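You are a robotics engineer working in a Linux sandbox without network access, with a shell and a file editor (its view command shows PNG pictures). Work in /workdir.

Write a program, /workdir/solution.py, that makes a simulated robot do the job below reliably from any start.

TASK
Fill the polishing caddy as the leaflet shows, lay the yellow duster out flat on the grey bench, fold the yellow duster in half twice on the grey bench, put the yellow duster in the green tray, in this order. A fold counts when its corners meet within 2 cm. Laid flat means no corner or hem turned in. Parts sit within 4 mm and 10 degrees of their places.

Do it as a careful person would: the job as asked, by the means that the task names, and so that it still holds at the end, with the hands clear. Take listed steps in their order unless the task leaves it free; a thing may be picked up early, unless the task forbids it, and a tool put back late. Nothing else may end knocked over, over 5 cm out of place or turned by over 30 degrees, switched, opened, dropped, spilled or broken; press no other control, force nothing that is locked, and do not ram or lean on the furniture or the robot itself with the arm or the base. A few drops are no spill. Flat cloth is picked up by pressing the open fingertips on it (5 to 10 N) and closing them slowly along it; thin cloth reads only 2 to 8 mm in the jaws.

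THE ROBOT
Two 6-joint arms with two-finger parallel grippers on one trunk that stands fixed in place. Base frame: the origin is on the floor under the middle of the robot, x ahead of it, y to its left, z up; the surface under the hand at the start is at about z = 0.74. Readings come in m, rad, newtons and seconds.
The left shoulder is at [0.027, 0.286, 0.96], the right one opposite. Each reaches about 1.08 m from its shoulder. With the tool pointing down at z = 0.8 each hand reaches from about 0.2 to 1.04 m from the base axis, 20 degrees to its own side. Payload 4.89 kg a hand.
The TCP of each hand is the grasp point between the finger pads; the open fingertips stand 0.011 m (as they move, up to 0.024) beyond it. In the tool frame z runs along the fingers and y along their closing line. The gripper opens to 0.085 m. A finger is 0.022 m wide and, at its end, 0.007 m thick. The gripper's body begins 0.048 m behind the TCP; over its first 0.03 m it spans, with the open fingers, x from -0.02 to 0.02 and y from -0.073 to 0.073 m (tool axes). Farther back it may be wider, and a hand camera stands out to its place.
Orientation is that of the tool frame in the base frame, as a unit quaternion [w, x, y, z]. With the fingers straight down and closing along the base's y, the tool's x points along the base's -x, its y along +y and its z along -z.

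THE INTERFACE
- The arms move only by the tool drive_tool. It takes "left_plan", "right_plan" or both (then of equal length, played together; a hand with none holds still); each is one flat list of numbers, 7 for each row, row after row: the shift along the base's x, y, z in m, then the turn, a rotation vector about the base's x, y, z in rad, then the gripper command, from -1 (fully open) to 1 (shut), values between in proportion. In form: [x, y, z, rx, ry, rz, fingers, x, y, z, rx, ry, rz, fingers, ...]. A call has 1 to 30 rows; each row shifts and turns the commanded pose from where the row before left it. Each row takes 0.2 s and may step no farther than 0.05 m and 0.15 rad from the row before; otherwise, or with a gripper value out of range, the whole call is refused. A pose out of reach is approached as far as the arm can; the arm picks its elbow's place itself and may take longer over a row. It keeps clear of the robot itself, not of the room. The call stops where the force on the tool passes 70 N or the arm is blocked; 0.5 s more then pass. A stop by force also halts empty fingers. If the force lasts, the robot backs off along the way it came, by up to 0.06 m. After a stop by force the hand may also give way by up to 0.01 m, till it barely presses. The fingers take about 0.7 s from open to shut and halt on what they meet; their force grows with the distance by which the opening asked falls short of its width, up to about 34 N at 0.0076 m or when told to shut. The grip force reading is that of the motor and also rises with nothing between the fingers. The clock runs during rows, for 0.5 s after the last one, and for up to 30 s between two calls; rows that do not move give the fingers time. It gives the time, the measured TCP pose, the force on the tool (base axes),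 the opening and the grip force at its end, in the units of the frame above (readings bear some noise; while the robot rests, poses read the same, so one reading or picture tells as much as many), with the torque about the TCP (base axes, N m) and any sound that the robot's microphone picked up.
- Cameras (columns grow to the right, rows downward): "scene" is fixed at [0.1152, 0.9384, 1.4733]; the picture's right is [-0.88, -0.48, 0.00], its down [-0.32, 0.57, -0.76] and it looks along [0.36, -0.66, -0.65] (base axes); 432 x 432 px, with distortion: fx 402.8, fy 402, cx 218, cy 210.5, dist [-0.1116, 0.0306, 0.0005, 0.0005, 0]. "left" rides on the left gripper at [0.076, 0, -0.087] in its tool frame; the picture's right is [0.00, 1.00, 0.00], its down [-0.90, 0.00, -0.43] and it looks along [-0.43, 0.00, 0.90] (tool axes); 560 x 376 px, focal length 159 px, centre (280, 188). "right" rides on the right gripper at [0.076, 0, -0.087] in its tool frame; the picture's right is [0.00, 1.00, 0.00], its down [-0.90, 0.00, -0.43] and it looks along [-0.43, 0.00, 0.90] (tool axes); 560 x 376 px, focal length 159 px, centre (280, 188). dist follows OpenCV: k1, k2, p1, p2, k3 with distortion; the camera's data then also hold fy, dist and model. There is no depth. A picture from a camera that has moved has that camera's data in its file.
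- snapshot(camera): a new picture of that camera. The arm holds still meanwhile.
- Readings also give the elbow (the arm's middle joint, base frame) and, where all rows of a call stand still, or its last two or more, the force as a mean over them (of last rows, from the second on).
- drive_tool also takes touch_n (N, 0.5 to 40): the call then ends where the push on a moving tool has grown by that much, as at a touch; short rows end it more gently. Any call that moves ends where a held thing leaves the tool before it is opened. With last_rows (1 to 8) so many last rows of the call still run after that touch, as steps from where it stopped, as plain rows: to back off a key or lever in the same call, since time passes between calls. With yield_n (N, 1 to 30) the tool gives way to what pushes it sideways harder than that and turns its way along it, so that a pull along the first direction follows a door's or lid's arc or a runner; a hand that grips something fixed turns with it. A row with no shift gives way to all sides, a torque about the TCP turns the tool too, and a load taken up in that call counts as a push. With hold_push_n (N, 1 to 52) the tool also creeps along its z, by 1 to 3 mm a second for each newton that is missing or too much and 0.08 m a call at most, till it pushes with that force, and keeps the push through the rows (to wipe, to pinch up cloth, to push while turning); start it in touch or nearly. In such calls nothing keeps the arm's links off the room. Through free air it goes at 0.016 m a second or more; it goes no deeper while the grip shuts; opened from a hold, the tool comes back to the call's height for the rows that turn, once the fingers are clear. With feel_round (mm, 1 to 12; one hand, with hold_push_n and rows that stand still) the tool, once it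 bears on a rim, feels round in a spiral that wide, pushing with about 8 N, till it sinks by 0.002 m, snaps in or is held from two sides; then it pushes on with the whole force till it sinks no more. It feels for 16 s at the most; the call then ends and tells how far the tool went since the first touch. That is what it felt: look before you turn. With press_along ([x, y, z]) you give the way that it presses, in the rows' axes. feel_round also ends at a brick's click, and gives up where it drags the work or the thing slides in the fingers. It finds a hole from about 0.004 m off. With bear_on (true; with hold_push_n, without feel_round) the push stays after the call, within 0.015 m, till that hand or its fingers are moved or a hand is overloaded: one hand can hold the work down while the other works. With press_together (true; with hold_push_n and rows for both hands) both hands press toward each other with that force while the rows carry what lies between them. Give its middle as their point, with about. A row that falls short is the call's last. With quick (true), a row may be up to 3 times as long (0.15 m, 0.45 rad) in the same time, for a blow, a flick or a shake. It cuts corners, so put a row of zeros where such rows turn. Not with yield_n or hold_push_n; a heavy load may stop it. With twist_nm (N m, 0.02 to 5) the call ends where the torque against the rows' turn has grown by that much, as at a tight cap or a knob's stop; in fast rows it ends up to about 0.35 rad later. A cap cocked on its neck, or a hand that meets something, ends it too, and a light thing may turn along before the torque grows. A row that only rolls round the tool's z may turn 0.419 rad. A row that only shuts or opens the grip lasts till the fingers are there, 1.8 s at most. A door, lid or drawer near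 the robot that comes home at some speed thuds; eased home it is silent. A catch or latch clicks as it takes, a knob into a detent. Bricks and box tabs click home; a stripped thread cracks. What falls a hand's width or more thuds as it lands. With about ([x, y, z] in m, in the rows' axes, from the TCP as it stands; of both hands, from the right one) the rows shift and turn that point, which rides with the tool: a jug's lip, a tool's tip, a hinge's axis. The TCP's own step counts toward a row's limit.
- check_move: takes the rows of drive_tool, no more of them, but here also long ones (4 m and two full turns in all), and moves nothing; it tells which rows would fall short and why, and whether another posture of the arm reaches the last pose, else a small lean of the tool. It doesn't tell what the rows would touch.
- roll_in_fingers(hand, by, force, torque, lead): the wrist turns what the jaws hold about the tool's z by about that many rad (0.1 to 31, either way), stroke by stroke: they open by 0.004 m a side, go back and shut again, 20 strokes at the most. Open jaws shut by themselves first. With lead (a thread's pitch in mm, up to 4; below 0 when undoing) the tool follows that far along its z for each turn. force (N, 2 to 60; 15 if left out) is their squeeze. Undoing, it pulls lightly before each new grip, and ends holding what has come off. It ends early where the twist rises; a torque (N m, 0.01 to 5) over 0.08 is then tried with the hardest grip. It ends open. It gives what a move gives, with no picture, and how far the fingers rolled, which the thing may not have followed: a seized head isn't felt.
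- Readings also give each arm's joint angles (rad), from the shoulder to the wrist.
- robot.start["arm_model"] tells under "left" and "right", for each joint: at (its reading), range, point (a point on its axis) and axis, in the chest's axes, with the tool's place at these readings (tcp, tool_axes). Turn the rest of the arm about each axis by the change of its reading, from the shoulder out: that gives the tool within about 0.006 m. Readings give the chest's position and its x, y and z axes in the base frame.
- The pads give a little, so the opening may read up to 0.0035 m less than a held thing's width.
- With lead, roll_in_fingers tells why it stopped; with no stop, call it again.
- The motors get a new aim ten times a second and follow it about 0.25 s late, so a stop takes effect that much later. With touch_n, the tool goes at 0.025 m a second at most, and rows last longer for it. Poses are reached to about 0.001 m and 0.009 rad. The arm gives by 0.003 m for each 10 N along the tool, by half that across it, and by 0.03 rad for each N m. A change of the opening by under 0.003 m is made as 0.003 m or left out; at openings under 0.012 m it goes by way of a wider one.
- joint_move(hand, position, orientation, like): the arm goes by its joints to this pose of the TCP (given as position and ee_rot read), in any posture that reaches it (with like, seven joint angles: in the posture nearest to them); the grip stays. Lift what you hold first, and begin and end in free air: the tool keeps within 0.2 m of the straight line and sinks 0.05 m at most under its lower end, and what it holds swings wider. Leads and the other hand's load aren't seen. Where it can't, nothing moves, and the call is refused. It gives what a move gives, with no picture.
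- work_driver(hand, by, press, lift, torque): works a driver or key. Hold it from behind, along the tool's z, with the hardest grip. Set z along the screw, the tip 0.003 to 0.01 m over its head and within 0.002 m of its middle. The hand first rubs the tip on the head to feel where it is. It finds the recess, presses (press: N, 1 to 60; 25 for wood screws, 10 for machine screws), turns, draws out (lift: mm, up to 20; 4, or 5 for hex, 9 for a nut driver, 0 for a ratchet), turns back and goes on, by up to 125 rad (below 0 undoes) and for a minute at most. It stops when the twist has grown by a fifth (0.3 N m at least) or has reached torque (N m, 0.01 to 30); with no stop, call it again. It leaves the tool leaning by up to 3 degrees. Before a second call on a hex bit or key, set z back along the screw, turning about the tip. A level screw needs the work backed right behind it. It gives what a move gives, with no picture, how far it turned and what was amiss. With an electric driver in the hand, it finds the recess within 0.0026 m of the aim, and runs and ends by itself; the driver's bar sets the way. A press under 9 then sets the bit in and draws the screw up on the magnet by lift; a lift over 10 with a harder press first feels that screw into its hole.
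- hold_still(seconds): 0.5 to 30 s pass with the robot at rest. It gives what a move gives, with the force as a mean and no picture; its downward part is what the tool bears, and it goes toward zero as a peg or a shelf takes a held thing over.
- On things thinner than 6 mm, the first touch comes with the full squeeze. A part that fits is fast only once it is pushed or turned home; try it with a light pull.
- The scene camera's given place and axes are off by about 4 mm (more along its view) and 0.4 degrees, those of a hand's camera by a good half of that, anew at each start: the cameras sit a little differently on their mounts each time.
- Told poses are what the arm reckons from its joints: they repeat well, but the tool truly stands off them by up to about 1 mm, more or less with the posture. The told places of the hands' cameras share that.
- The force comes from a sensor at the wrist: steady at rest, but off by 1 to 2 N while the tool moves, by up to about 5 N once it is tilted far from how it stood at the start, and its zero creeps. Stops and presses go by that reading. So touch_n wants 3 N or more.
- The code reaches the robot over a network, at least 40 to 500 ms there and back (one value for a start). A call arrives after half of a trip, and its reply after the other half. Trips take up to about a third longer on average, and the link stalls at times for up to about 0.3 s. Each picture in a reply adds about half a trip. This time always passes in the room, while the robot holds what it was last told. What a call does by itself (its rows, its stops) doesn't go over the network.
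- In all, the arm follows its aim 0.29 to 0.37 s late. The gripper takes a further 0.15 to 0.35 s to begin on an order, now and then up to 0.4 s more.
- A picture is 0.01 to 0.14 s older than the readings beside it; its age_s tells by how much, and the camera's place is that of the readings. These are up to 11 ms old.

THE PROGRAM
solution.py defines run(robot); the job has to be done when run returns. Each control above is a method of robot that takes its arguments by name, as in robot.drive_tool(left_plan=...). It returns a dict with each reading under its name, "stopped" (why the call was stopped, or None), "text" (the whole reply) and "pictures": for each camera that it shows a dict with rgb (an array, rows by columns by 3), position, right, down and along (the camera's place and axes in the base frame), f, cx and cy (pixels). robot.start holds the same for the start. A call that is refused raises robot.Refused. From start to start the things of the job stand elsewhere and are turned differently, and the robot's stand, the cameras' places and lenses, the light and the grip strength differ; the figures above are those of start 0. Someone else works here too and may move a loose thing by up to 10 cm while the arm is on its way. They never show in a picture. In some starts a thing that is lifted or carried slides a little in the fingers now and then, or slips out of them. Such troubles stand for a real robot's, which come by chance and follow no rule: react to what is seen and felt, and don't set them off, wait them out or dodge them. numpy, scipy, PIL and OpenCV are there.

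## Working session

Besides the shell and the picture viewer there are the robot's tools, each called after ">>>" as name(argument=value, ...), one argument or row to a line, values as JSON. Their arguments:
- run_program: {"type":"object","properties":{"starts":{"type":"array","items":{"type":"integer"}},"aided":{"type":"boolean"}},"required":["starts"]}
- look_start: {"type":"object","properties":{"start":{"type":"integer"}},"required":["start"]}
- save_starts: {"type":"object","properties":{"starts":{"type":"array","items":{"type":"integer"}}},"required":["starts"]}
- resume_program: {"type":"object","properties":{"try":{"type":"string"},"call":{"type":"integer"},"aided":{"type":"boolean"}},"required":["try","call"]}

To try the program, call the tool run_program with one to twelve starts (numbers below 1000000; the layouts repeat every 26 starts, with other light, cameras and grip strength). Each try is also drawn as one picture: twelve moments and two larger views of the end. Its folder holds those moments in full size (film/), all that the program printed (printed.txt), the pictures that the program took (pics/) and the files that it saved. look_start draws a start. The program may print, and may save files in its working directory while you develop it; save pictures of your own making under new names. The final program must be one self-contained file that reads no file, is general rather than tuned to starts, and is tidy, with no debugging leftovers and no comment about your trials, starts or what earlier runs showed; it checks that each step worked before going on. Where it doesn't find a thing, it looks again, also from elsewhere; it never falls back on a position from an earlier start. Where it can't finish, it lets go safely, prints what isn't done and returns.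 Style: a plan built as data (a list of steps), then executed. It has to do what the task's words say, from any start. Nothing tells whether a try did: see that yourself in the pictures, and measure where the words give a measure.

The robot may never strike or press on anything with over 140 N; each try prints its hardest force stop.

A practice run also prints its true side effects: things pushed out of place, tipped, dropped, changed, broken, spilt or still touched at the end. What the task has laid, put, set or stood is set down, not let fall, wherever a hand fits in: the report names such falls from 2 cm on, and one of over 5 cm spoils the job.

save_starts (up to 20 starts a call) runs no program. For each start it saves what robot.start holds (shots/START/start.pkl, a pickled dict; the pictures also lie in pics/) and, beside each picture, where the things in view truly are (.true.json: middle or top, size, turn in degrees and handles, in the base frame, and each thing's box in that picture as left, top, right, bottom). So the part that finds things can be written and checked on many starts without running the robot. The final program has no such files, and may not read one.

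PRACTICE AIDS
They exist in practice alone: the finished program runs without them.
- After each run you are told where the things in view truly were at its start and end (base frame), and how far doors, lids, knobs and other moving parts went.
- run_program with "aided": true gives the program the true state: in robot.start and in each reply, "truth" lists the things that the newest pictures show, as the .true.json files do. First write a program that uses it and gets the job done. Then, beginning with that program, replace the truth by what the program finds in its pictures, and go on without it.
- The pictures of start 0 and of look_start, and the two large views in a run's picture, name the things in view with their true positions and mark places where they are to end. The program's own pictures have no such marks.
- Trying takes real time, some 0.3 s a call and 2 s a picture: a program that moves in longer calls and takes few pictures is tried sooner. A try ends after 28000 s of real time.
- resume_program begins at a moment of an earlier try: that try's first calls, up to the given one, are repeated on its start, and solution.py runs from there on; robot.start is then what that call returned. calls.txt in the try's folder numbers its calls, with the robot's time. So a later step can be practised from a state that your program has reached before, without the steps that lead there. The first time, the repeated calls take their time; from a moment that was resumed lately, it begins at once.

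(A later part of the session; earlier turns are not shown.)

```bash
cd /workdir; ls; ls src dev; wc -l src/*.py; cat src/p0_core.py
```

```text
dev
pics
runs
shots
solution.py
src
start0
view
dev:
base.py
cad0.py
cl0.py
cl1.py
cl2.py
col1.py
colstat.py
crops.py
devlog.py
dims.py
exp10.py
exp11.py
exp12.py
exp13.py
exp14.py
exp15.py
exp2.py
exp3.py
exp4.py
exp5.py
exp6.py
exp7.py
exp8.py
exp9.py
gf.py
ins1.py
lg.sh
mk.sh
mont.py
pinches.py
rect.py
run_caddy.py
run_cloth.py
side.py
stats1.py
story.py
summ.py
summ2.py
t3.py
t_cal.py
t_find.py
t_find2.py
t_held.py
t_sign.py

src:
p0_core.py
p1_sight.py
p2_caddy.py
p3_duster.py
  312 src/p0_core.py
  251 src/p1_sight.py
  289 src/p2_caddy.py
  363 src/p3_duster.py
 1215 total
"""Fills the polishing caddy, then lays the duster flat, folds it twice and puts it in the tray."""
import copy
import itertools
import math

import cv2
import numpy as np
from scipy import ndimage, optimize
from scipy.spatial.transform import Rotation

DOWN = np.array([[-1.0, 0, 0], [0, 1, 0], [0, 0, -1]])
UP = np.array([0.0, 0, 1])
FULL_GAP = 0.085
HANDS = ("left", "right")
CAMERA = np.array([0.076, 0, -0.087])
SHOULDERS = {"left": np.array([0.06, 0.42]), "right": np.array([0.06, -0.42])}
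CLEAR_ROWS = 203

BENCH_Z = 0.74
BOARD_Z = 0.749
CADDY_Z = 0.773
POCKET_Z = 0.755
BOARD_SIZE = (0.33, 0.28)
CADDY_SIZE = (0.128, 0.232)

# Each paint is one or more boxes of log(red / green), log(green / blue) and log(brightness), the bench being zero.
PAINTS = {
    "bench": [(-0.03, 0.04, -0.02, 0.05, -0.35, 0.2)],
    "board": [(0.1, 0.25, 0.13, 0.36, -0.15, 0.7)],
    "caddy": [(0.27, 0.65, 0.12, 0.6, -1.6, 0.55)],
    "floor": [(0.05, 0.25, 0.25, 0.7, -1.0, 0.0)],
    "duster": [(0.08, 0.3, 0.5, 2.0, -0.9, 0.9)],
    "duster in shade": [(0.1, 0.42, 0.6, 2.0, -2.2, 0.9)],
    "green": [(-0.7, -0.1, 0.03, 0.45, -1.4, 0.5)],
    "steel": [(-0.02, 0.04, -0.06, 0.0, -0.8, 0.35), (0.0, 0.18, -0.03, 0.25, -0.9, -0.35)],
    "paper": [(0.04, 0.12, 0.14, 0.35, 0.1, 0.7), (0.1, 0.24, 0.22, 0.45, -0.6, 0.1)],
    "cream": [(-0.02, 0.08, 0.0, 0.16, 0.5, 1.2), (0.05, 0.2, 0.1, 0.35, -0.3, 0.5)],
    "red": [(0.65, 2.0, -0.05, 0.3, -0.7, 0.9), (0.3, 0.7, -0.05, 0.08, 0.3, 0.9)],
    "metal": [(-0.03, 0.2, -0.03, 0.25, -1.2, 0.0), (-0.03, 0.06, -0.03, 0.06, 0.0, 1.2)],
    "handle": [(0.3, 0.42, 0.45, 0.65, -0.4, 0.6)],
    "brass": [(0.3, 0.5, 0.8, 2.0, -0.7, 0.5)],
    "bristle": [(0.15, 0.24, 0.11, 0.22, -0.4, 0.05), (0.12, 0.3, 0.12, 0.32, -1.0, -0.4)],
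    "orange": [(0.38, 0.75, 0.55, 1.8, -0.4, 0.9)],
    "black": [(-0.05, 0.25, -0.05, 0.2, -2.5, -0.4), (-0.03, 0.1, -0.05, 0.06, -0.4, 0.1)],
    "blue": [(-0.8, -0.1, -0.7, -0.17, -1.3, 0.7)],
    "white": [(-0.06, 0.06, -0.1, 0.1, 0.4, 1.2), (0.0, 0.22, 0.0, 0.36, -0.5, 0.4)],
}


class Trouble(Exception):
    """A step cannot be finished."""


def unit(v):
    v = np.asarray(v, float)
    return v / max(np.linalg.norm(v), 1e-12)


def turn(axis, angle):
    return Rotation.from_rotvec(unit(axis) * angle).as_matrix()


def at(xy, z):
    return np.array([xy[0], xy[1], z], float)


def heading(angle):
    return np.stack([np.cos(angle), np.sin(angle)], -1)


def bearing(v):
    return math.atan2(v[1], v[0])


def wrap(angle, period=2 * math.pi):
    return (angle + period / 2) % period - period / 2


def upright_to(axis):
    """The shortest turn that takes the vertical to this axis."""
    return turn(np.cross(UP, axis) + [1e-9, 0, 0], math.acos(np.clip(axis[2], -1, 1)))


def tool(yaw=0.0, pitch=0.0):
    """Fingers down, turned by yaw; a positive pitch swings the fingertips away from the camera's side."""
    return turn(UP, yaw) @ turn([0, 1, 0], -pitch) @ DOWN


def yaw_of(axes):
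    return wrap(bearing(axes[:, 1]) - math.pi / 2)


def tip_reach(gap):
    """How far the fingertips stand beyond the TCP at this opening."""
    sine = min(gap, FULL_GAP) / 2 / 0.0573 - 0.093
    return 0.011 + 0.0573 * (math.sqrt(1 - sine * sine) - 0.761)


def between(axes, goal, shares):
    """The turns that take the hand these shares of the way to new axes, never swinging round by the back."""
    swing = yaw_of(goal) - yaw_of(axes)
    tilt = Rotation.from_matrix(turn(UP, -swing) @ goal @ axes.T).as_rotvec()
    return Rotation.from_rotvec(np.outer(shares, UP * swing)) * Rotation.from_rotvec(np.outer(shares, tilt))


def hand_boxes(gap):
    """The hand as boxes in its own axes: the two far corners of each."""
    spans = [(-0.011, 0.011, gap / 2 + 0.013, -0.025, tip_reach(gap)), (-0.015, 0.015, gap / 2 + 0.033, -0.06, -0.024),
             (-0.02, 0.02, 0.072, -0.095, -0.06), (-0.057, 0.04, 0.04, -0.25, -0.08), (0.04, 0.1, 0.025, -0.13, -0.082)]
    return np.array([[(back, -side, high), (front, side, low)] for back, front, side, high, low in spans])


def clearance(place, axes, boxes, points):
    """How near boxes that ride with the hand come to any of the points; negative where they would strike one."""
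    local = ((points - place) @ axes)[:, None]
    beyond = np.maximum(boxes[:, 0] - local, local - boxes[:, 1])
    return (np.linalg.norm(beyond.clip(0), axis=-1) + beyond.max(-1).clip(None, 0)).min()


def lowest(place, axes, boxes):
    return place[2] + (boxes * axes[2]).min(1).sum(1).min()


class Grid:
    """A map of a part of the bench: rows run along x, columns along y."""

    def __init__(self, low, high, cell):
        self.low, self.cell = np.array(low, float), cell
        self.shape = tuple(int(round(n)) + 1 for n in (np.array(high) - self.low) / cell)
        self.xy = self.low + np.moveaxis(np.indices(self.shape), 0, -1) * cell

    def points(self, z):
        return np.dstack([self.xy, np.full(self.shape, z)])

    def place(self, row_column):
        return self.low + np.asarray(row_column) * self.cell

    def index(self, xy):
        return (np.asarray(xy)[..., :2] - self.low) / self.cell


class Box:
    """A level rectangle."""

    def __init__(self, centre, yaw, size):
        self.centre, self.yaw, self.size = np.array(centre[:2], float), yaw, np.array(size, float)
        self.axes = np.array([heading(yaw), heading(yaw + math.pi / 2)])

    def place(self, local):
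        return self.centre + np.asarray(local) @ self.axes

    def local(self, points):
        return (np.asarray(points)[..., :2] - self.centre) @ self.axes.T

    def outside(self, points):
        """How far the points lie beyond the edge; negative within."""
        return (np.abs(self.local(points)) - self.size / 2).max(-1)

    def corners(self):
        return self.place(np.array([[1, 1], [-1, 1], [-1, -1], [1, -1]]) * self.size / 2)


class View:
    """One picture of a hand's camera."""

    def __init__(self, data):
        self.rgb = np.asarray(data["rgb"])
        self.place = np.array(data["position"], float)
        self.axes = np.array([data["right"], data["down"], data["along"]], float)
        self.focal = float(data["f"])
        self.centre = np.array([data["cx"], data["cy"]], float) - 0.5
        self.pixels = np.dstack(np.indices(self.rgb.shape[:2])[::-1])
        self.colour = self.rgb.astype(np.float32) / self.grey().astype(np.float32)
        red, green, blue = np.moveaxis(np.log(self.colour + 0.03), 2, 0)
        self.tone = np.dstack([red - green, green - blue, np.maximum(np.maximum(red, green), blue)])
        self.matches, self.behind = {}, None

    def remounted(self, mount):
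        """The same picture with the camera shifted and turned in its own axes."""
        view = copy.copy(self)
        view.place = self.place + mount[:3] @ self.axes
        view.axes = Rotation.from_rotvec(mount[3:]).as_matrix() @ self.axes
        return view

    def grey(self):
        """The colour of the bench in this picture."""
        x = self.on_plane(self.pixels[:CLEAR_ROWS:3, ::3], BENCH_Z)[..., 0]
        seen = self.rgb[:CLEAR_ROWS:3, ::3].astype(float)
        on_bench = (x > 0.45) & (x < 0.9)
        seen = seen[on_bench] if on_bench.sum() > 300 else seen.reshape(-1, 3)
        grey = np.array([140.0, 138, 132])
        for reach in (0.25, 0.15, 0.08):
            ratio = seen / grey
            near = (np.ptp(ratio, axis=1) < reach * ratio.max(1)) & (ratio.max(1) > 0.4) & (seen.max(1) < 235)
            if near.sum() > 10:
                grey = np.median(seen[near], axis=0)
        return grey

    def match(self, paint):
        """How well each pixel fits a paint, from 0 to 1."""
        if paint not in self.matches:
            fits = []
            for box in np.array(PAINTS[paint], np.float32):
                miss = np.maximum(box[::2] - self.tone, self.tone - box[1::2]).clip(0) / np.float32([0.04, 0.04, 0.12])
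                fits.append(np.exp(-0.5 * (miss ** 2).sum(-1)))
            self.matches[paint] = np.max(fits, axis=0)
        return self.matches[paint]

    def project(self, points):
        q = (np.asarray(points, float) - self.place) @ self.axes.T
        return q[..., :2] / np.maximum(q[..., 2:], 1e-4) * self.focal + self.centre

    def rays(self, pixels):
        n = (np.asarray(pixels, float) - self.centre) / self.focal
        return np.concatenate([n, np.ones_like(n[..., :1])], -1) @ self.axes

    def on_plane(self, pixels, z):
        d = self.rays(pixels)
        return self.place + d * ((z - self.place[2]) / np.minimum(d[..., 2:], -1e-6))

    def sample(self, image, points):
        """The image at a two-dimensional array of points; zero where they are out of sight."""
        px = self.project(points).astype(np.float32)
        return cv2.remap(image, px[..., 0], px[..., 1], cv2.INTER_LINEAR)


class Arms:
    """Moves the hands along paths of poses and keeps the newest readings."""

    def __init__(self, robot):
        self.robot = robot
        self.state = robot.start
        self.asked = {h: 0.0 if self.gap(h) < 0.012 else self.gap(h) for h in HANDS}
        self.mount = {h: np.zeros(6) for h in HANDS}

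    def place(self, hand):
        return np.array(self.state[hand + "_position"], float)

    def axes(self, hand):
        w, x, y, z = self.state[hand + "_ee_rot"]
        return Rotation.from_quat([x, y, z, w]).as_matrix()

    def gap(self, hand):
        return self.state[hand + "_finger_gap"]

    def force(self, hand):
        return np.array(self.state[hand + "_wrist_force"], float)

    def look(self, camera):
        return View(self.robot.snapshot(camera=camera)["pictures"][camera]).remounted(self.mount[camera])

    def rows(self, paths, step=0.048, spin=0.14):
        """Rows that take each hand through its waypoints (place, axes, opening; None keeps it), in step."""
        now = {h: (self.place(h), self.axes(h), self.asked[h]) for h in paths}
        rows = {h: [] for h in paths}
        for waypoints in zip(*paths.values()):
            then = {h: [old if new is None else new for old, new in zip(now[h], (*waypoint, None, None))]
                    for h, waypoint in zip(paths, waypoints)}
            shifts = {h: np.subtract(then[h][0], now[h][0]) for h in paths}
            n = max(1, *(math.ceil(max(np.linalg.norm(shifts[h]) / step,
                                       between(now[h][1], then[h][1], [0.01]).magnitude()[0] * 100 / spin)) for h in paths))
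            for h in paths:
                turned = between(now[h][1], then[h][1], np.linspace(0, 1, n + 1))
                grip = float(np.clip(1 - 2 * then[h][2] / FULL_GAP, -1, 1))
                rows[h] += [[*(shifts[h] / n).tolist(), *r, grip] for r in (turned[1:] * turned[:-1].inv()).as_rotvec().tolist()]
            now = then
        return rows

    def reaches(self, paths):
        rows = self.rows(paths, step=0.25, spin=0.6)
        try:
            reply = self.robot.check_move(**{h + "_plan": sum(r, []) for h, r in rows.items()})
        except self.robot.Refused:
            return False
        return "short" not in reply["text"]

    def follow(self, paths, step=0.048, spin=0.14, **options):
        """Drives the paths; False where the robot stopped on the way."""
        rows = self.rows(paths, step, spin)
        for first in range(0, len(next(iter(rows.values()))), 30):
            part = {h: r[first:first + 30] for h, r in rows.items()}
            self.state = self.robot.drive_tool(**{h + "_plan": sum(r, []) for h, r in part.items()}, **options)
            for h, r in part.items():
                self.asked[h] = (1 - r[-1][6]) * FULL_GAP / 2
            if self.state["stopped"]:
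                return False
        return True

    def go(self, hand, *waypoints, **options):
        return self.follow({hand: waypoints}, **options)

    def travel(self, paths, **options):
        """Drives the paths through free air, and has to arrive."""
        if not self.follow(paths, **options):
            raise Trouble(self.state["stopped"])
        for h, path in paths.items():
            places = [waypoint[0] for waypoint in path if waypoint[0] is not None]
            if places and np.linalg.norm(self.place(h) - places[-1]) > 0.012:
                raise Trouble(f"the {h} hand fell short of its aim")

    def move(self, hand, *waypoints, **options):
        self.travel({hand: waypoints}, **options)

    def rise(self, hand, z):
        if self.place(hand)[2] < z - 0.005:
            self.go(hand, (at(self.place(hand), z),))

    def look_down_on(self, hand, xy, z, yaw=0.0, gap=None):
        """A picture with the camera straight over a spot, and the TCP at this height."""
        axes = tool(yaw)
        self.move(hand, (at(xy[:2] - (axes @ CAMERA)[:2], z), axes, gap))
        return self.look(hand)
```

```bash
cd /workdir; cat src/p3_duster.py
```

```text
SIDE = 0.318
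CLOTH_Z = 0.742
SHUT_Z = 0.764
TRAY_SIDE = 0.23
TRAY_Z = 0.762
OUTWARD = {"left": -math.pi / 2, "right": math.pi / 2}
LEFTWARD = {"left": 1, "right": -1}
AHEAD, LEFT = np.eye(2)


def closing_along(hand, way):
    """Fingers down and closing along a level direction, the camera away from the other hand and from the far side."""
    usual = OUTWARD[hand] * 0.6
    return tool(usual + wrap(bearing(way) - math.pi / 2 - usual, math.pi))


class Outline:
    """The duster as seen from above: its edge, a point every millimetre, and the rectangle round it."""

    def __init__(self, grid, mask):
        contour = max(cv2.findContours(mask, cv2.RETR_EXTERNAL, cv2.CHAIN_APPROX_NONE)[0], key=cv2.contourArea)
        edge = ndimage.gaussian_filter1d(grid.place(contour[:, 0, ::-1]), 1.5, axis=0, mode="wrap")
        run = np.r_[0, np.linalg.norm(np.diff(edge, axis=0), axis=1).cumsum()]
        self.edge = np.array([np.interp(np.arange(0, run[-1], 0.001), run, values) for values in edge.T]).T
        self.share = cv2.contourArea(contour) * grid.cell ** 2 / SIDE ** 2
        inside = ndimage.distance_transform_edt(cv2.drawContours(np.zeros_like(mask), [contour], 0, 1, -1))
        self.core = grid.place(np.unravel_index(inside.argmax(), inside.shape))
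        centre, size, degrees = cv2.minAreaRect(np.float32(self.edge * 1000))
        yaw = wrap(math.radians(degrees), math.pi / 2)
        swapped = round((math.radians(degrees) - yaw) / (math.pi / 2)) % 2
        self.box = Box(np.array(centre) / 1000, yaw, np.array(size[::-1] if swapped else size) / 1000)

    def arms(self, index, reach=40):
        """The two directions in which the edge leaves one of its points."""
        point = self.edge[index]
        return [unit(self.edge[(index + step) % len(self.edge)] - point) for step in (-reach, reach)]

    def hems(self):
        """Pairs of square corners (left, right) with a whole straight hem between them."""
        back, on = (np.roll(self.edge, step, axis=0) - self.edge for step in (40, -40))
        cosine = (back * on).sum(1) / np.linalg.norm(back, axis=1) / np.linalg.norm(on, axis=1)
        corners = np.flatnonzero((cosine == ndimage.maximum_filter1d(cosine, 61, mode="wrap")) & (np.abs(cosine) < 0.42))
        for first, second in itertools.permutations(corners, 2):
            chord = np.linalg.norm(self.edge[second] - self.edge[first])
            if SIDE - 0.035 < chord < SIDE + 0.012 and (second - first) % len(self.edge) < 1000 * (SIDE + 0.025):
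                yield sorted(self.edge[[first, second]], key=lambda corner: -corner[1])

    def far_hem(self):
        """The corners of a hem that runs across the far side, if there is one."""
        for left, right in self.hems():
            if unit(left - right)[1] > 0.85 and (left + right)[0] / 2 > self.core[0]:
                return {"left": left, "right": right}

    def gaps(self):
        """How far the edge stays from each corner of the rectangle."""
        return np.linalg.norm(self.edge - self.box.corners()[:, None], axis=-1).min(1)


class DusterWork:
    """Lays the duster flat between the board and the tray, folds it and puts it in the tray."""

    def __init__(self, arms, layout):
        self.arms, self.layout = arms, layout
        self.origin = self.tray_home = None

    def spot(self, ahead, left):
        """A place on the bench, from the middle of the working space's front edge."""
        return self.origin + (ahead, left)

    def stand_by(self, hand):
        self.arms.rise(hand, 0.95)
        self.arms.move(hand, (at(self.spot(0.05, 0.4 * LEFTWARD[hand]), 1.0), DOWN, FULL_GAP))

    def find_tray(self):
        """The rim of the tray."""
        arms = self.arms
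        arms.rise("left", 0.95)
        for aside in (0.6, 0.75, 0.45):
            spot = self.layout.board.centre + (-0.02, aside)
            for z, reach, yaws in ((1.05, 0.35, np.arange(-45, 45, 3.0)), (1.0, 0.2, np.arange(-45, 45, 0.75))):
                view = arms.look_down_on("left", spot, z, gap=FULL_GAP)
                grid = Grid(spot - reach, spot + reach, reach / 180)
                green = view.sample(view.match("green"), grid.points(TRAY_Z))
                tray, fit = find_box(grid, green, (TRAY_SIDE, TRAY_SIDE), np.radians(yaws))
                spot = tray.centre
                if fit < 0.25:
                    break
            else:
                return tray
        raise Trouble("the tray was not found")

    def slide_tray(self, tray, goal):
        """Slides the tray over the bench by its near wall."""
        arms = self.arms
        wall = (0.0015 - TRAY_SIDE / 2, 0)
        z = TRAY_Z - 0.011 + tip_reach(0)
        arms.move("left", (at(tray.place(wall), 0.9), tool(tray.yaw - math.pi / 2), 0.03), (at(tray.place(wall), z + 0.02),))
        arms.go("left", (at(tray.place(wall), z),), touch_n=4)
        arms.go("left", (None, None, 0.0), (None,))
        held = arms.gap("left") > 0.0008 and arms.place("left")[2] < z + 0.004
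        if held:
            steps = [Box(tray.centre + share * (goal.centre - tray.centre), tray.yaw + share * (goal.yaw - tray.yaw), tray.size)
                     for share in (0.25, 0.5, 0.75, 1)]
            arms.go("left", *[(at(box.place(wall), z), tool(box.yaw - math.pi / 2)) for box in steps], step=0.02, spin=0.08)
        arms.go("left", (None, None, 0.03), (None,))
        arms.rise("left", 0.95)
        return held

    def find_space(self):
        """Finds the bench's front edge beside the board, where the working space begins."""
        corners = self.layout.board.corners()
        spot = np.array([corners[:, 0].min(), corners[:, 1].max() + 0.185])
        view = self.arms.look_down_on("left", spot, 1.0, gap=FULL_GAP)
        grid = Grid(spot - (0.14, 0.17), spot + (0.1, 0.17), 0.001)
        beyond = view.sample(view.match("floor") - view.match("bench"), grid.points(BENCH_Z)).mean(1).cumsum()
        if beyond.max() < 5:
            raise Trouble("the bench's edge was not found")
        self.origin = np.array([grid.xy[beyond.argmax(), 0, 0], spot[1]])

    def make_room(self):
        """Slides the tray aside where the working space is too narrow for the flat duster."""
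        self.arms.rise("right", 0.95)
        self.arms.move("right", (PARKED["right"], DOWN, FULL_GAP))
        self.find_space()
        for _ in range(5):
            tray = self.find_tray()
            if tray.corners()[:, 1].min() > self.origin[1] + 0.195:
                return
            if self.slide_tray(tray, Box(self.spot(0.15, 0.24 + TRAY_SIDE / 2), 0, tray.size)):
                self.tray_home = self.tray_home or tray
        raise Trouble("there is no room for the duster")

    def return_tray(self):
        for _ in range(5):
            if self.tray_home is None:
                return
            tray = self.find_tray()
            if np.linalg.norm(tray.corners() - self.tray_home.corners(), axis=1).max() < 0.015:
                self.tray_home = None
            else:
                self.slide_tray(tray, self.tray_home)
        raise Trouble("the tray is not back in its place")

    def outline(self, hand="left", places=((0.135, 0, 1.03), (0.2, 0.2, 1.1), (0.2, -0.15, 1.1))):
        """The duster from above, looked for from each place in turn."""
        self.arms.rise(hand, 0.95)
        for ahead, left, z in places:
            view = self.arms.look_down_on(hand, self.spot(ahead, left), z, gap=FULL_GAP)
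            grid = Grid(self.spot(0.002, left - 0.42), self.spot(ahead + 0.24, left + 0.42), 0.001)
            mask = np.uint8(view.sample(view.match("duster"), grid.points(CLOTH_Z)) > 0.5)
            if mask.sum() > 3000:
                return Outline(grid, mask)
        raise Trouble("the duster was not found")

    def pinch(self, spots, gap):
        """Presses the open fingertips on the cloth and shuts them along it; spots hold a place and axes for each hand."""
        arms = self.arms
        arms.travel({h: [(at(xy, 0.93), axes, gap), (at(xy, 0.756 + tip_reach(gap)),)] for h, (xy, axes) in spots.items()})
        arms.follow({h: [(at(xy, BENCH_Z + 0.005),)] for h, (xy, _) in spots.items()}, touch_n=4)
        closing = [(None, None, opening) for opening in np.linspace(gap, 0, math.ceil(gap / 0.015) + 1)]
        arms.follow({h: [(None,), (None,), *closing, (None,)] for h in spots}, hold_push_n=7)
        arms.follow({h: [(arms.place(h) + 0.012 * UP,), (None,)] for h in spots})
        return self.holds(*spots)

    def holds(self, *hands):
        return all(self.arms.asked[h] == 0 and self.arms.gap(h) > 0.0012 for h in hands)

    def carry(self, paths):
        self.arms.travel(paths, step=0.03)
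        if not self.holds(*paths):
            raise Trouble("the duster slipped out of the fingers")

    def release(self, *hands, gap=0.04):
        arms = self.arms
        arms.follow({h: [(None, None, gap), (None,)] for h in hands})
        arms.follow({h: [(at(arms.place(h), 0.9),)] for h in hands})

    def let_go(self):
        """Lowers the duster onto the bench if a hand still has it, and raises both hands."""
        arms = self.arms
        for hand in HANDS[::-1]:
            if self.holds(hand) and arms.place(hand)[2] > 0.8:
                both = [h for h in HANDS if self.holds(h)]
                shift = self.spot(0.15, 0) - np.mean([arms.place(h)[:2] for h in both], axis=0)
                arms.follow({h: [(arms.place(h) + at(shift, 0),), (at(arms.place(h)[:2] + shift, 0.79),)] for h in both})
            if arms.asked[hand] == 0:
                self.release(hand)
        for hand in HANDS[::-1]:
            self.stand_by(hand)

    def hanging_length(self):
        """How far the duster hangs below the left hand's fingertips, as the right hand sees it from the side."""
        arms = self.arms
        hand = arms.place("left")
        arms.move("right", (hand + (-0.06, -0.3, -0.22), tool(math.pi / 2, 1.1)))
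        view = arms.look("right")
        aside, depth = np.meshgrid(np.arange(-0.14, 0.14, 0.004), np.arange(0.1, 0.5, 0.004))
        yellow = view.sample(view.match("duster in shade"), hand + np.dstack([aside, 0 * aside, -depth])) > 0.8
        labels, count = ndimage.label(yellow)
        if not count:
            raise Trouble("the duster does not hang from the hand")
        return depth[labels == np.bincount(labels[yellow]).argmax()].max() - tip_reach(0)

    def trail(self):
        """Lets the duster hang from the left hand and draws it out to the left, so that its lowest corner lies free."""
        arms, start = self.arms, self.spot(0.15, -0.1)
        self.carry({"left": [(at(arms.place("left"), 1.05),), (at(start, 1.22), tool(OUTWARD["left"])), (None,), (None,)]})
        length = self.hanging_length()
        run = min(length, 0.3)
        self.carry({"left": [(at(start - 0.04 * LEFT, SHUT_Z + length + 0.025),),
                             (at(start + (run - 0.02) * LEFT, SHUT_Z + length - run + 0.02),)]})
        return length

    def take_tip(self, hand, way=None):
        """Pinches the corner that trails farthest in a direction, or else the one that stands out most."""
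        other = self.arms.place("left" if hand == "right" else "right")[:2]
        for gap, inset in ((0.04, 0.006), (0.05, 0.012), (0.065, 0.016)):
            shape = self.outline(hand, [(0.135, -0.14, 0.98)]) if hand == "right" else self.outline()
            if way is None:
                way = unit(max(shape.edge - shape.core, key=np.linalg.norm))
            index = np.argmax(shape.edge @ way)
            tip, (along, across) = shape.edge[index], sorted(shape.arms(index), key=lambda arm: arm @ way)
            inward = unit(across - along * (across @ along))
            width = (gap / 2 + inset) * math.tan(min(math.acos(np.clip(along @ across, -1, 1)), 1.3))
            spot = tip + along * (gap / 2 + inset) + inward * min(0.008 + inset, width / 2)
            if np.linalg.norm(spot - other) < 0.16:
                raise Trouble("the corner lies too near the other hand")
            if self.pinch({hand: (spot, closing_along(hand, along))}, gap):
                return
            self.release(hand)
        raise Trouble("the corner could not be pinched")

    def abreast(self, ahead, span, z, angle=math.pi / 2):
        """A waypoint for each hand, the two side by side."""
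        return {h: (at(self.spot(ahead, 0) + heading(angle) * LEFTWARD[h] * span / 2, z), tool(OUTWARD[h])) for h in HANDS}

    def carry_both(self, *waypoints):
        self.carry({h: [waypoint[h] for waypoint in waypoints] for h in HANDS})

    def spread(self):
        """Lifts the duster in both hands, draws it taut and lays it on the bench toward the robot; gives the span."""
        arms = self.arms
        apart = arms.place("left") - arms.place("right")
        span, angle = np.linalg.norm(apart), bearing(apart)
        self.carry_both(self.abreast(0.16, span, 0.93, angle), self.abreast(0.18, span, 1.0, (angle + math.pi / 2) / 2),
                        self.abreast(0.2, span, 1.08))
        arms.follow({h: [waypoint] for h, waypoint in self.abreast(0.2, 0.43, 1.08).items()}, touch_n=3)
        span = np.linalg.norm(arms.place("left") - arms.place("right")) - 0.008
        self.carry_both(*(self.abreast(ahead, span, z) for ahead, z in
                          ((0.2, 1.08), (0.28, 1.08), (0.28, 1.045), (0.05, 0.81), (0.02, 0.775))))
        return span

    def uncover_hem(self):
        """Passes the duster from corner to corner until it lies with a whole hem free."""
        self.take_tip("left")
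        for _ in range(5):
            if self.trail() < 0.25:
                self.release("left")
                self.stand_by("right")
                self.take_tip("left", -LEFT)
                continue
            self.take_tip("right", -LEFT)
            for _ in range(3):
                self.spread()
                self.release("left")
                if self.outline().far_hem():
                    self.release("right")
                    self.stand_by("right")
                    return
                self.take_tip("left", AHEAD)
            self.release("right")
            self.stand_by("right")
        raise Trouble("no hem came free")

    def hem_spots(self, hem, inward, sideways):
        """A spot inside each corner of the far hem, and the direction from that hem into the cloth."""
        along = unit(hem["left"] - hem["right"])
        into = np.array([-along[1], along[0]])
        return {h: hem[h] + into * inward - along * LEFTWARD[h] * sideways for h in HANDS}, into

    def shake_out(self, shape):
        """Lays the duster down by its far corners, these left to hang out over the bench's edge, and draws it back up."""
        arms = self.arms
        spots, into = self.hem_spots(shape.far_hem(), 0.028, 0.014)
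        if not self.pinch({h: (spots[h], closing_along(h, into)) for h in HANDS}, 0.045):
            raise Trouble("the corners could not be pinched")
        span = self.spread()
        if shape.share > 0.65:
            self.carry_both(self.abreast(-0.04, span, 0.768))
        self.release(*HANDS, gap=0.045)
        self.stand_by("right")
        hem = self.outline().far_hem()
        if hem:
            spots, _ = self.hem_spots(hem, 0.022, 0.03)
            span = np.linalg.norm(spots["left"] - spots["right"])
            arms.travel({h: [(at(spots[h], 0.93), DOWN, 0.03), (at(spots[h], 0.772),)] for h in HANDS})
            arms.follow({h: [(at(spots[h], 0.755),)] for h in HANDS}, touch_n=3)
            arms.follow({h: [(None,), (None,), (self.abreast(SIDE - 0.012, span, arms.place(h)[2])[h][0],)] for h in HANDS},
                        step=0.015, hold_push_n=4)
            self.release(*HANDS, gap=0.03)
            self.stand_by("right")

    def is_flat(self, shape):
        return (np.abs(shape.box.size - SIDE).max() < 0.01 and shape.gaps().max() < 0.01 and shape.share > 0.95)

    def lay_flat(self):
        for _ in range(6):
            shape = self.outline()
            if self.is_flat(shape):
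                return
            try:
                if shape.far_hem():
                    self.shake_out(shape)
                else:
                    self.uncover_hem()
            except Trouble as trouble:
                print(f"duster: {trouble}; trying again")
                self.let_go()
        raise Trouble("the duster does not lie flat")

    def double_over(self, spots, start, way):
        """Lifts the duster by the ridge just pinched, so that its halves hang together, and draws them down on the bench."""
        arms = self.arms
        profile = ((0, 0.92), (0, 0.92), (0, 0.92), (0.01, 0.895), (0.11, 0.8), (0.17, 0.782), (0.2, 0.776))
        self.carry({h: [(at(arms.place(h), 0.85),)] + [(at(start[h] + way * run, z), closing_along(h, way)) for run, z in profile]
                    for h in spots})
        self.release(*spots, gap=0.03)

    def fold_once(self):
        box = self.outline().box
        spots = {h: box.place((0, LEFTWARD[h] * (box.size[1] / 2 - 0.014))) for h in HANDS}
        if not self.pinch({h: (spots[h], closing_along(h, box.axes[0])) for h in HANDS}, 0.045):
            raise Trouble("the duster could not be pinched")
        span = np.linalg.norm(spots["left"] - spots["right"]) - 0.004
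        self.double_over(spots, {h: self.spot(0.26, LEFTWARD[h] * span / 2) for h in HANDS}, -AHEAD)
        self.stand_by("right")
        self.outline()

    def fold_again(self):
        box = self.outline().box
        if not self.pinch({"left": (box.place((0, -0.004)), closing_along("left", box.axes[1]))}, FULL_GAP):
            raise Trouble("the duster could not be pinched")
        self.double_over(["left"], {"left": self.spot(0.14, -0.19 + 0.0)}, LEFT)
        self.outline()

    def put_in_tray(self):
        arms, gap = self.arms, 0.075
        tray = self.find_tray()
        box = self.outline().box
        spot = box.place((0, box.size[1] / 2 - gap / 2 - 0.01))
        if not self.pinch({"left": (spot, closing_along("left", box.axes[1]))}, gap):
            raise Trouble("the duster could not be pinched")
        axes = turn(UP, tray.yaw - box.yaw) @ arms.axes("left")
        profile = ((-0.09, 0.89), (-0.09, 0.89), (-0.085, 0.865), (-0.02, 0.8), (0.005, 0.784))
        self.carry({"left": [(at(spot, 0.83),), (at(spot + 0.02 * box.axes[1], 0.89),)]
                    + [(at(tray.place((0, run)), z), axes) for run, z in profile]})
        arms.go("left", (at(arms.place("left"), 0.755),), touch_n=3)
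        place = arms.place("left")
        opening = [(place + at(tray.axes[1], 0) * share * gap / 2, None, share * gap) for share in (0.25, 0.5, 0.75, 1)]
        arms.go("left", (None,), (None,), *opening, (None,), hold_push_n=5)
        self.find_tray()
```

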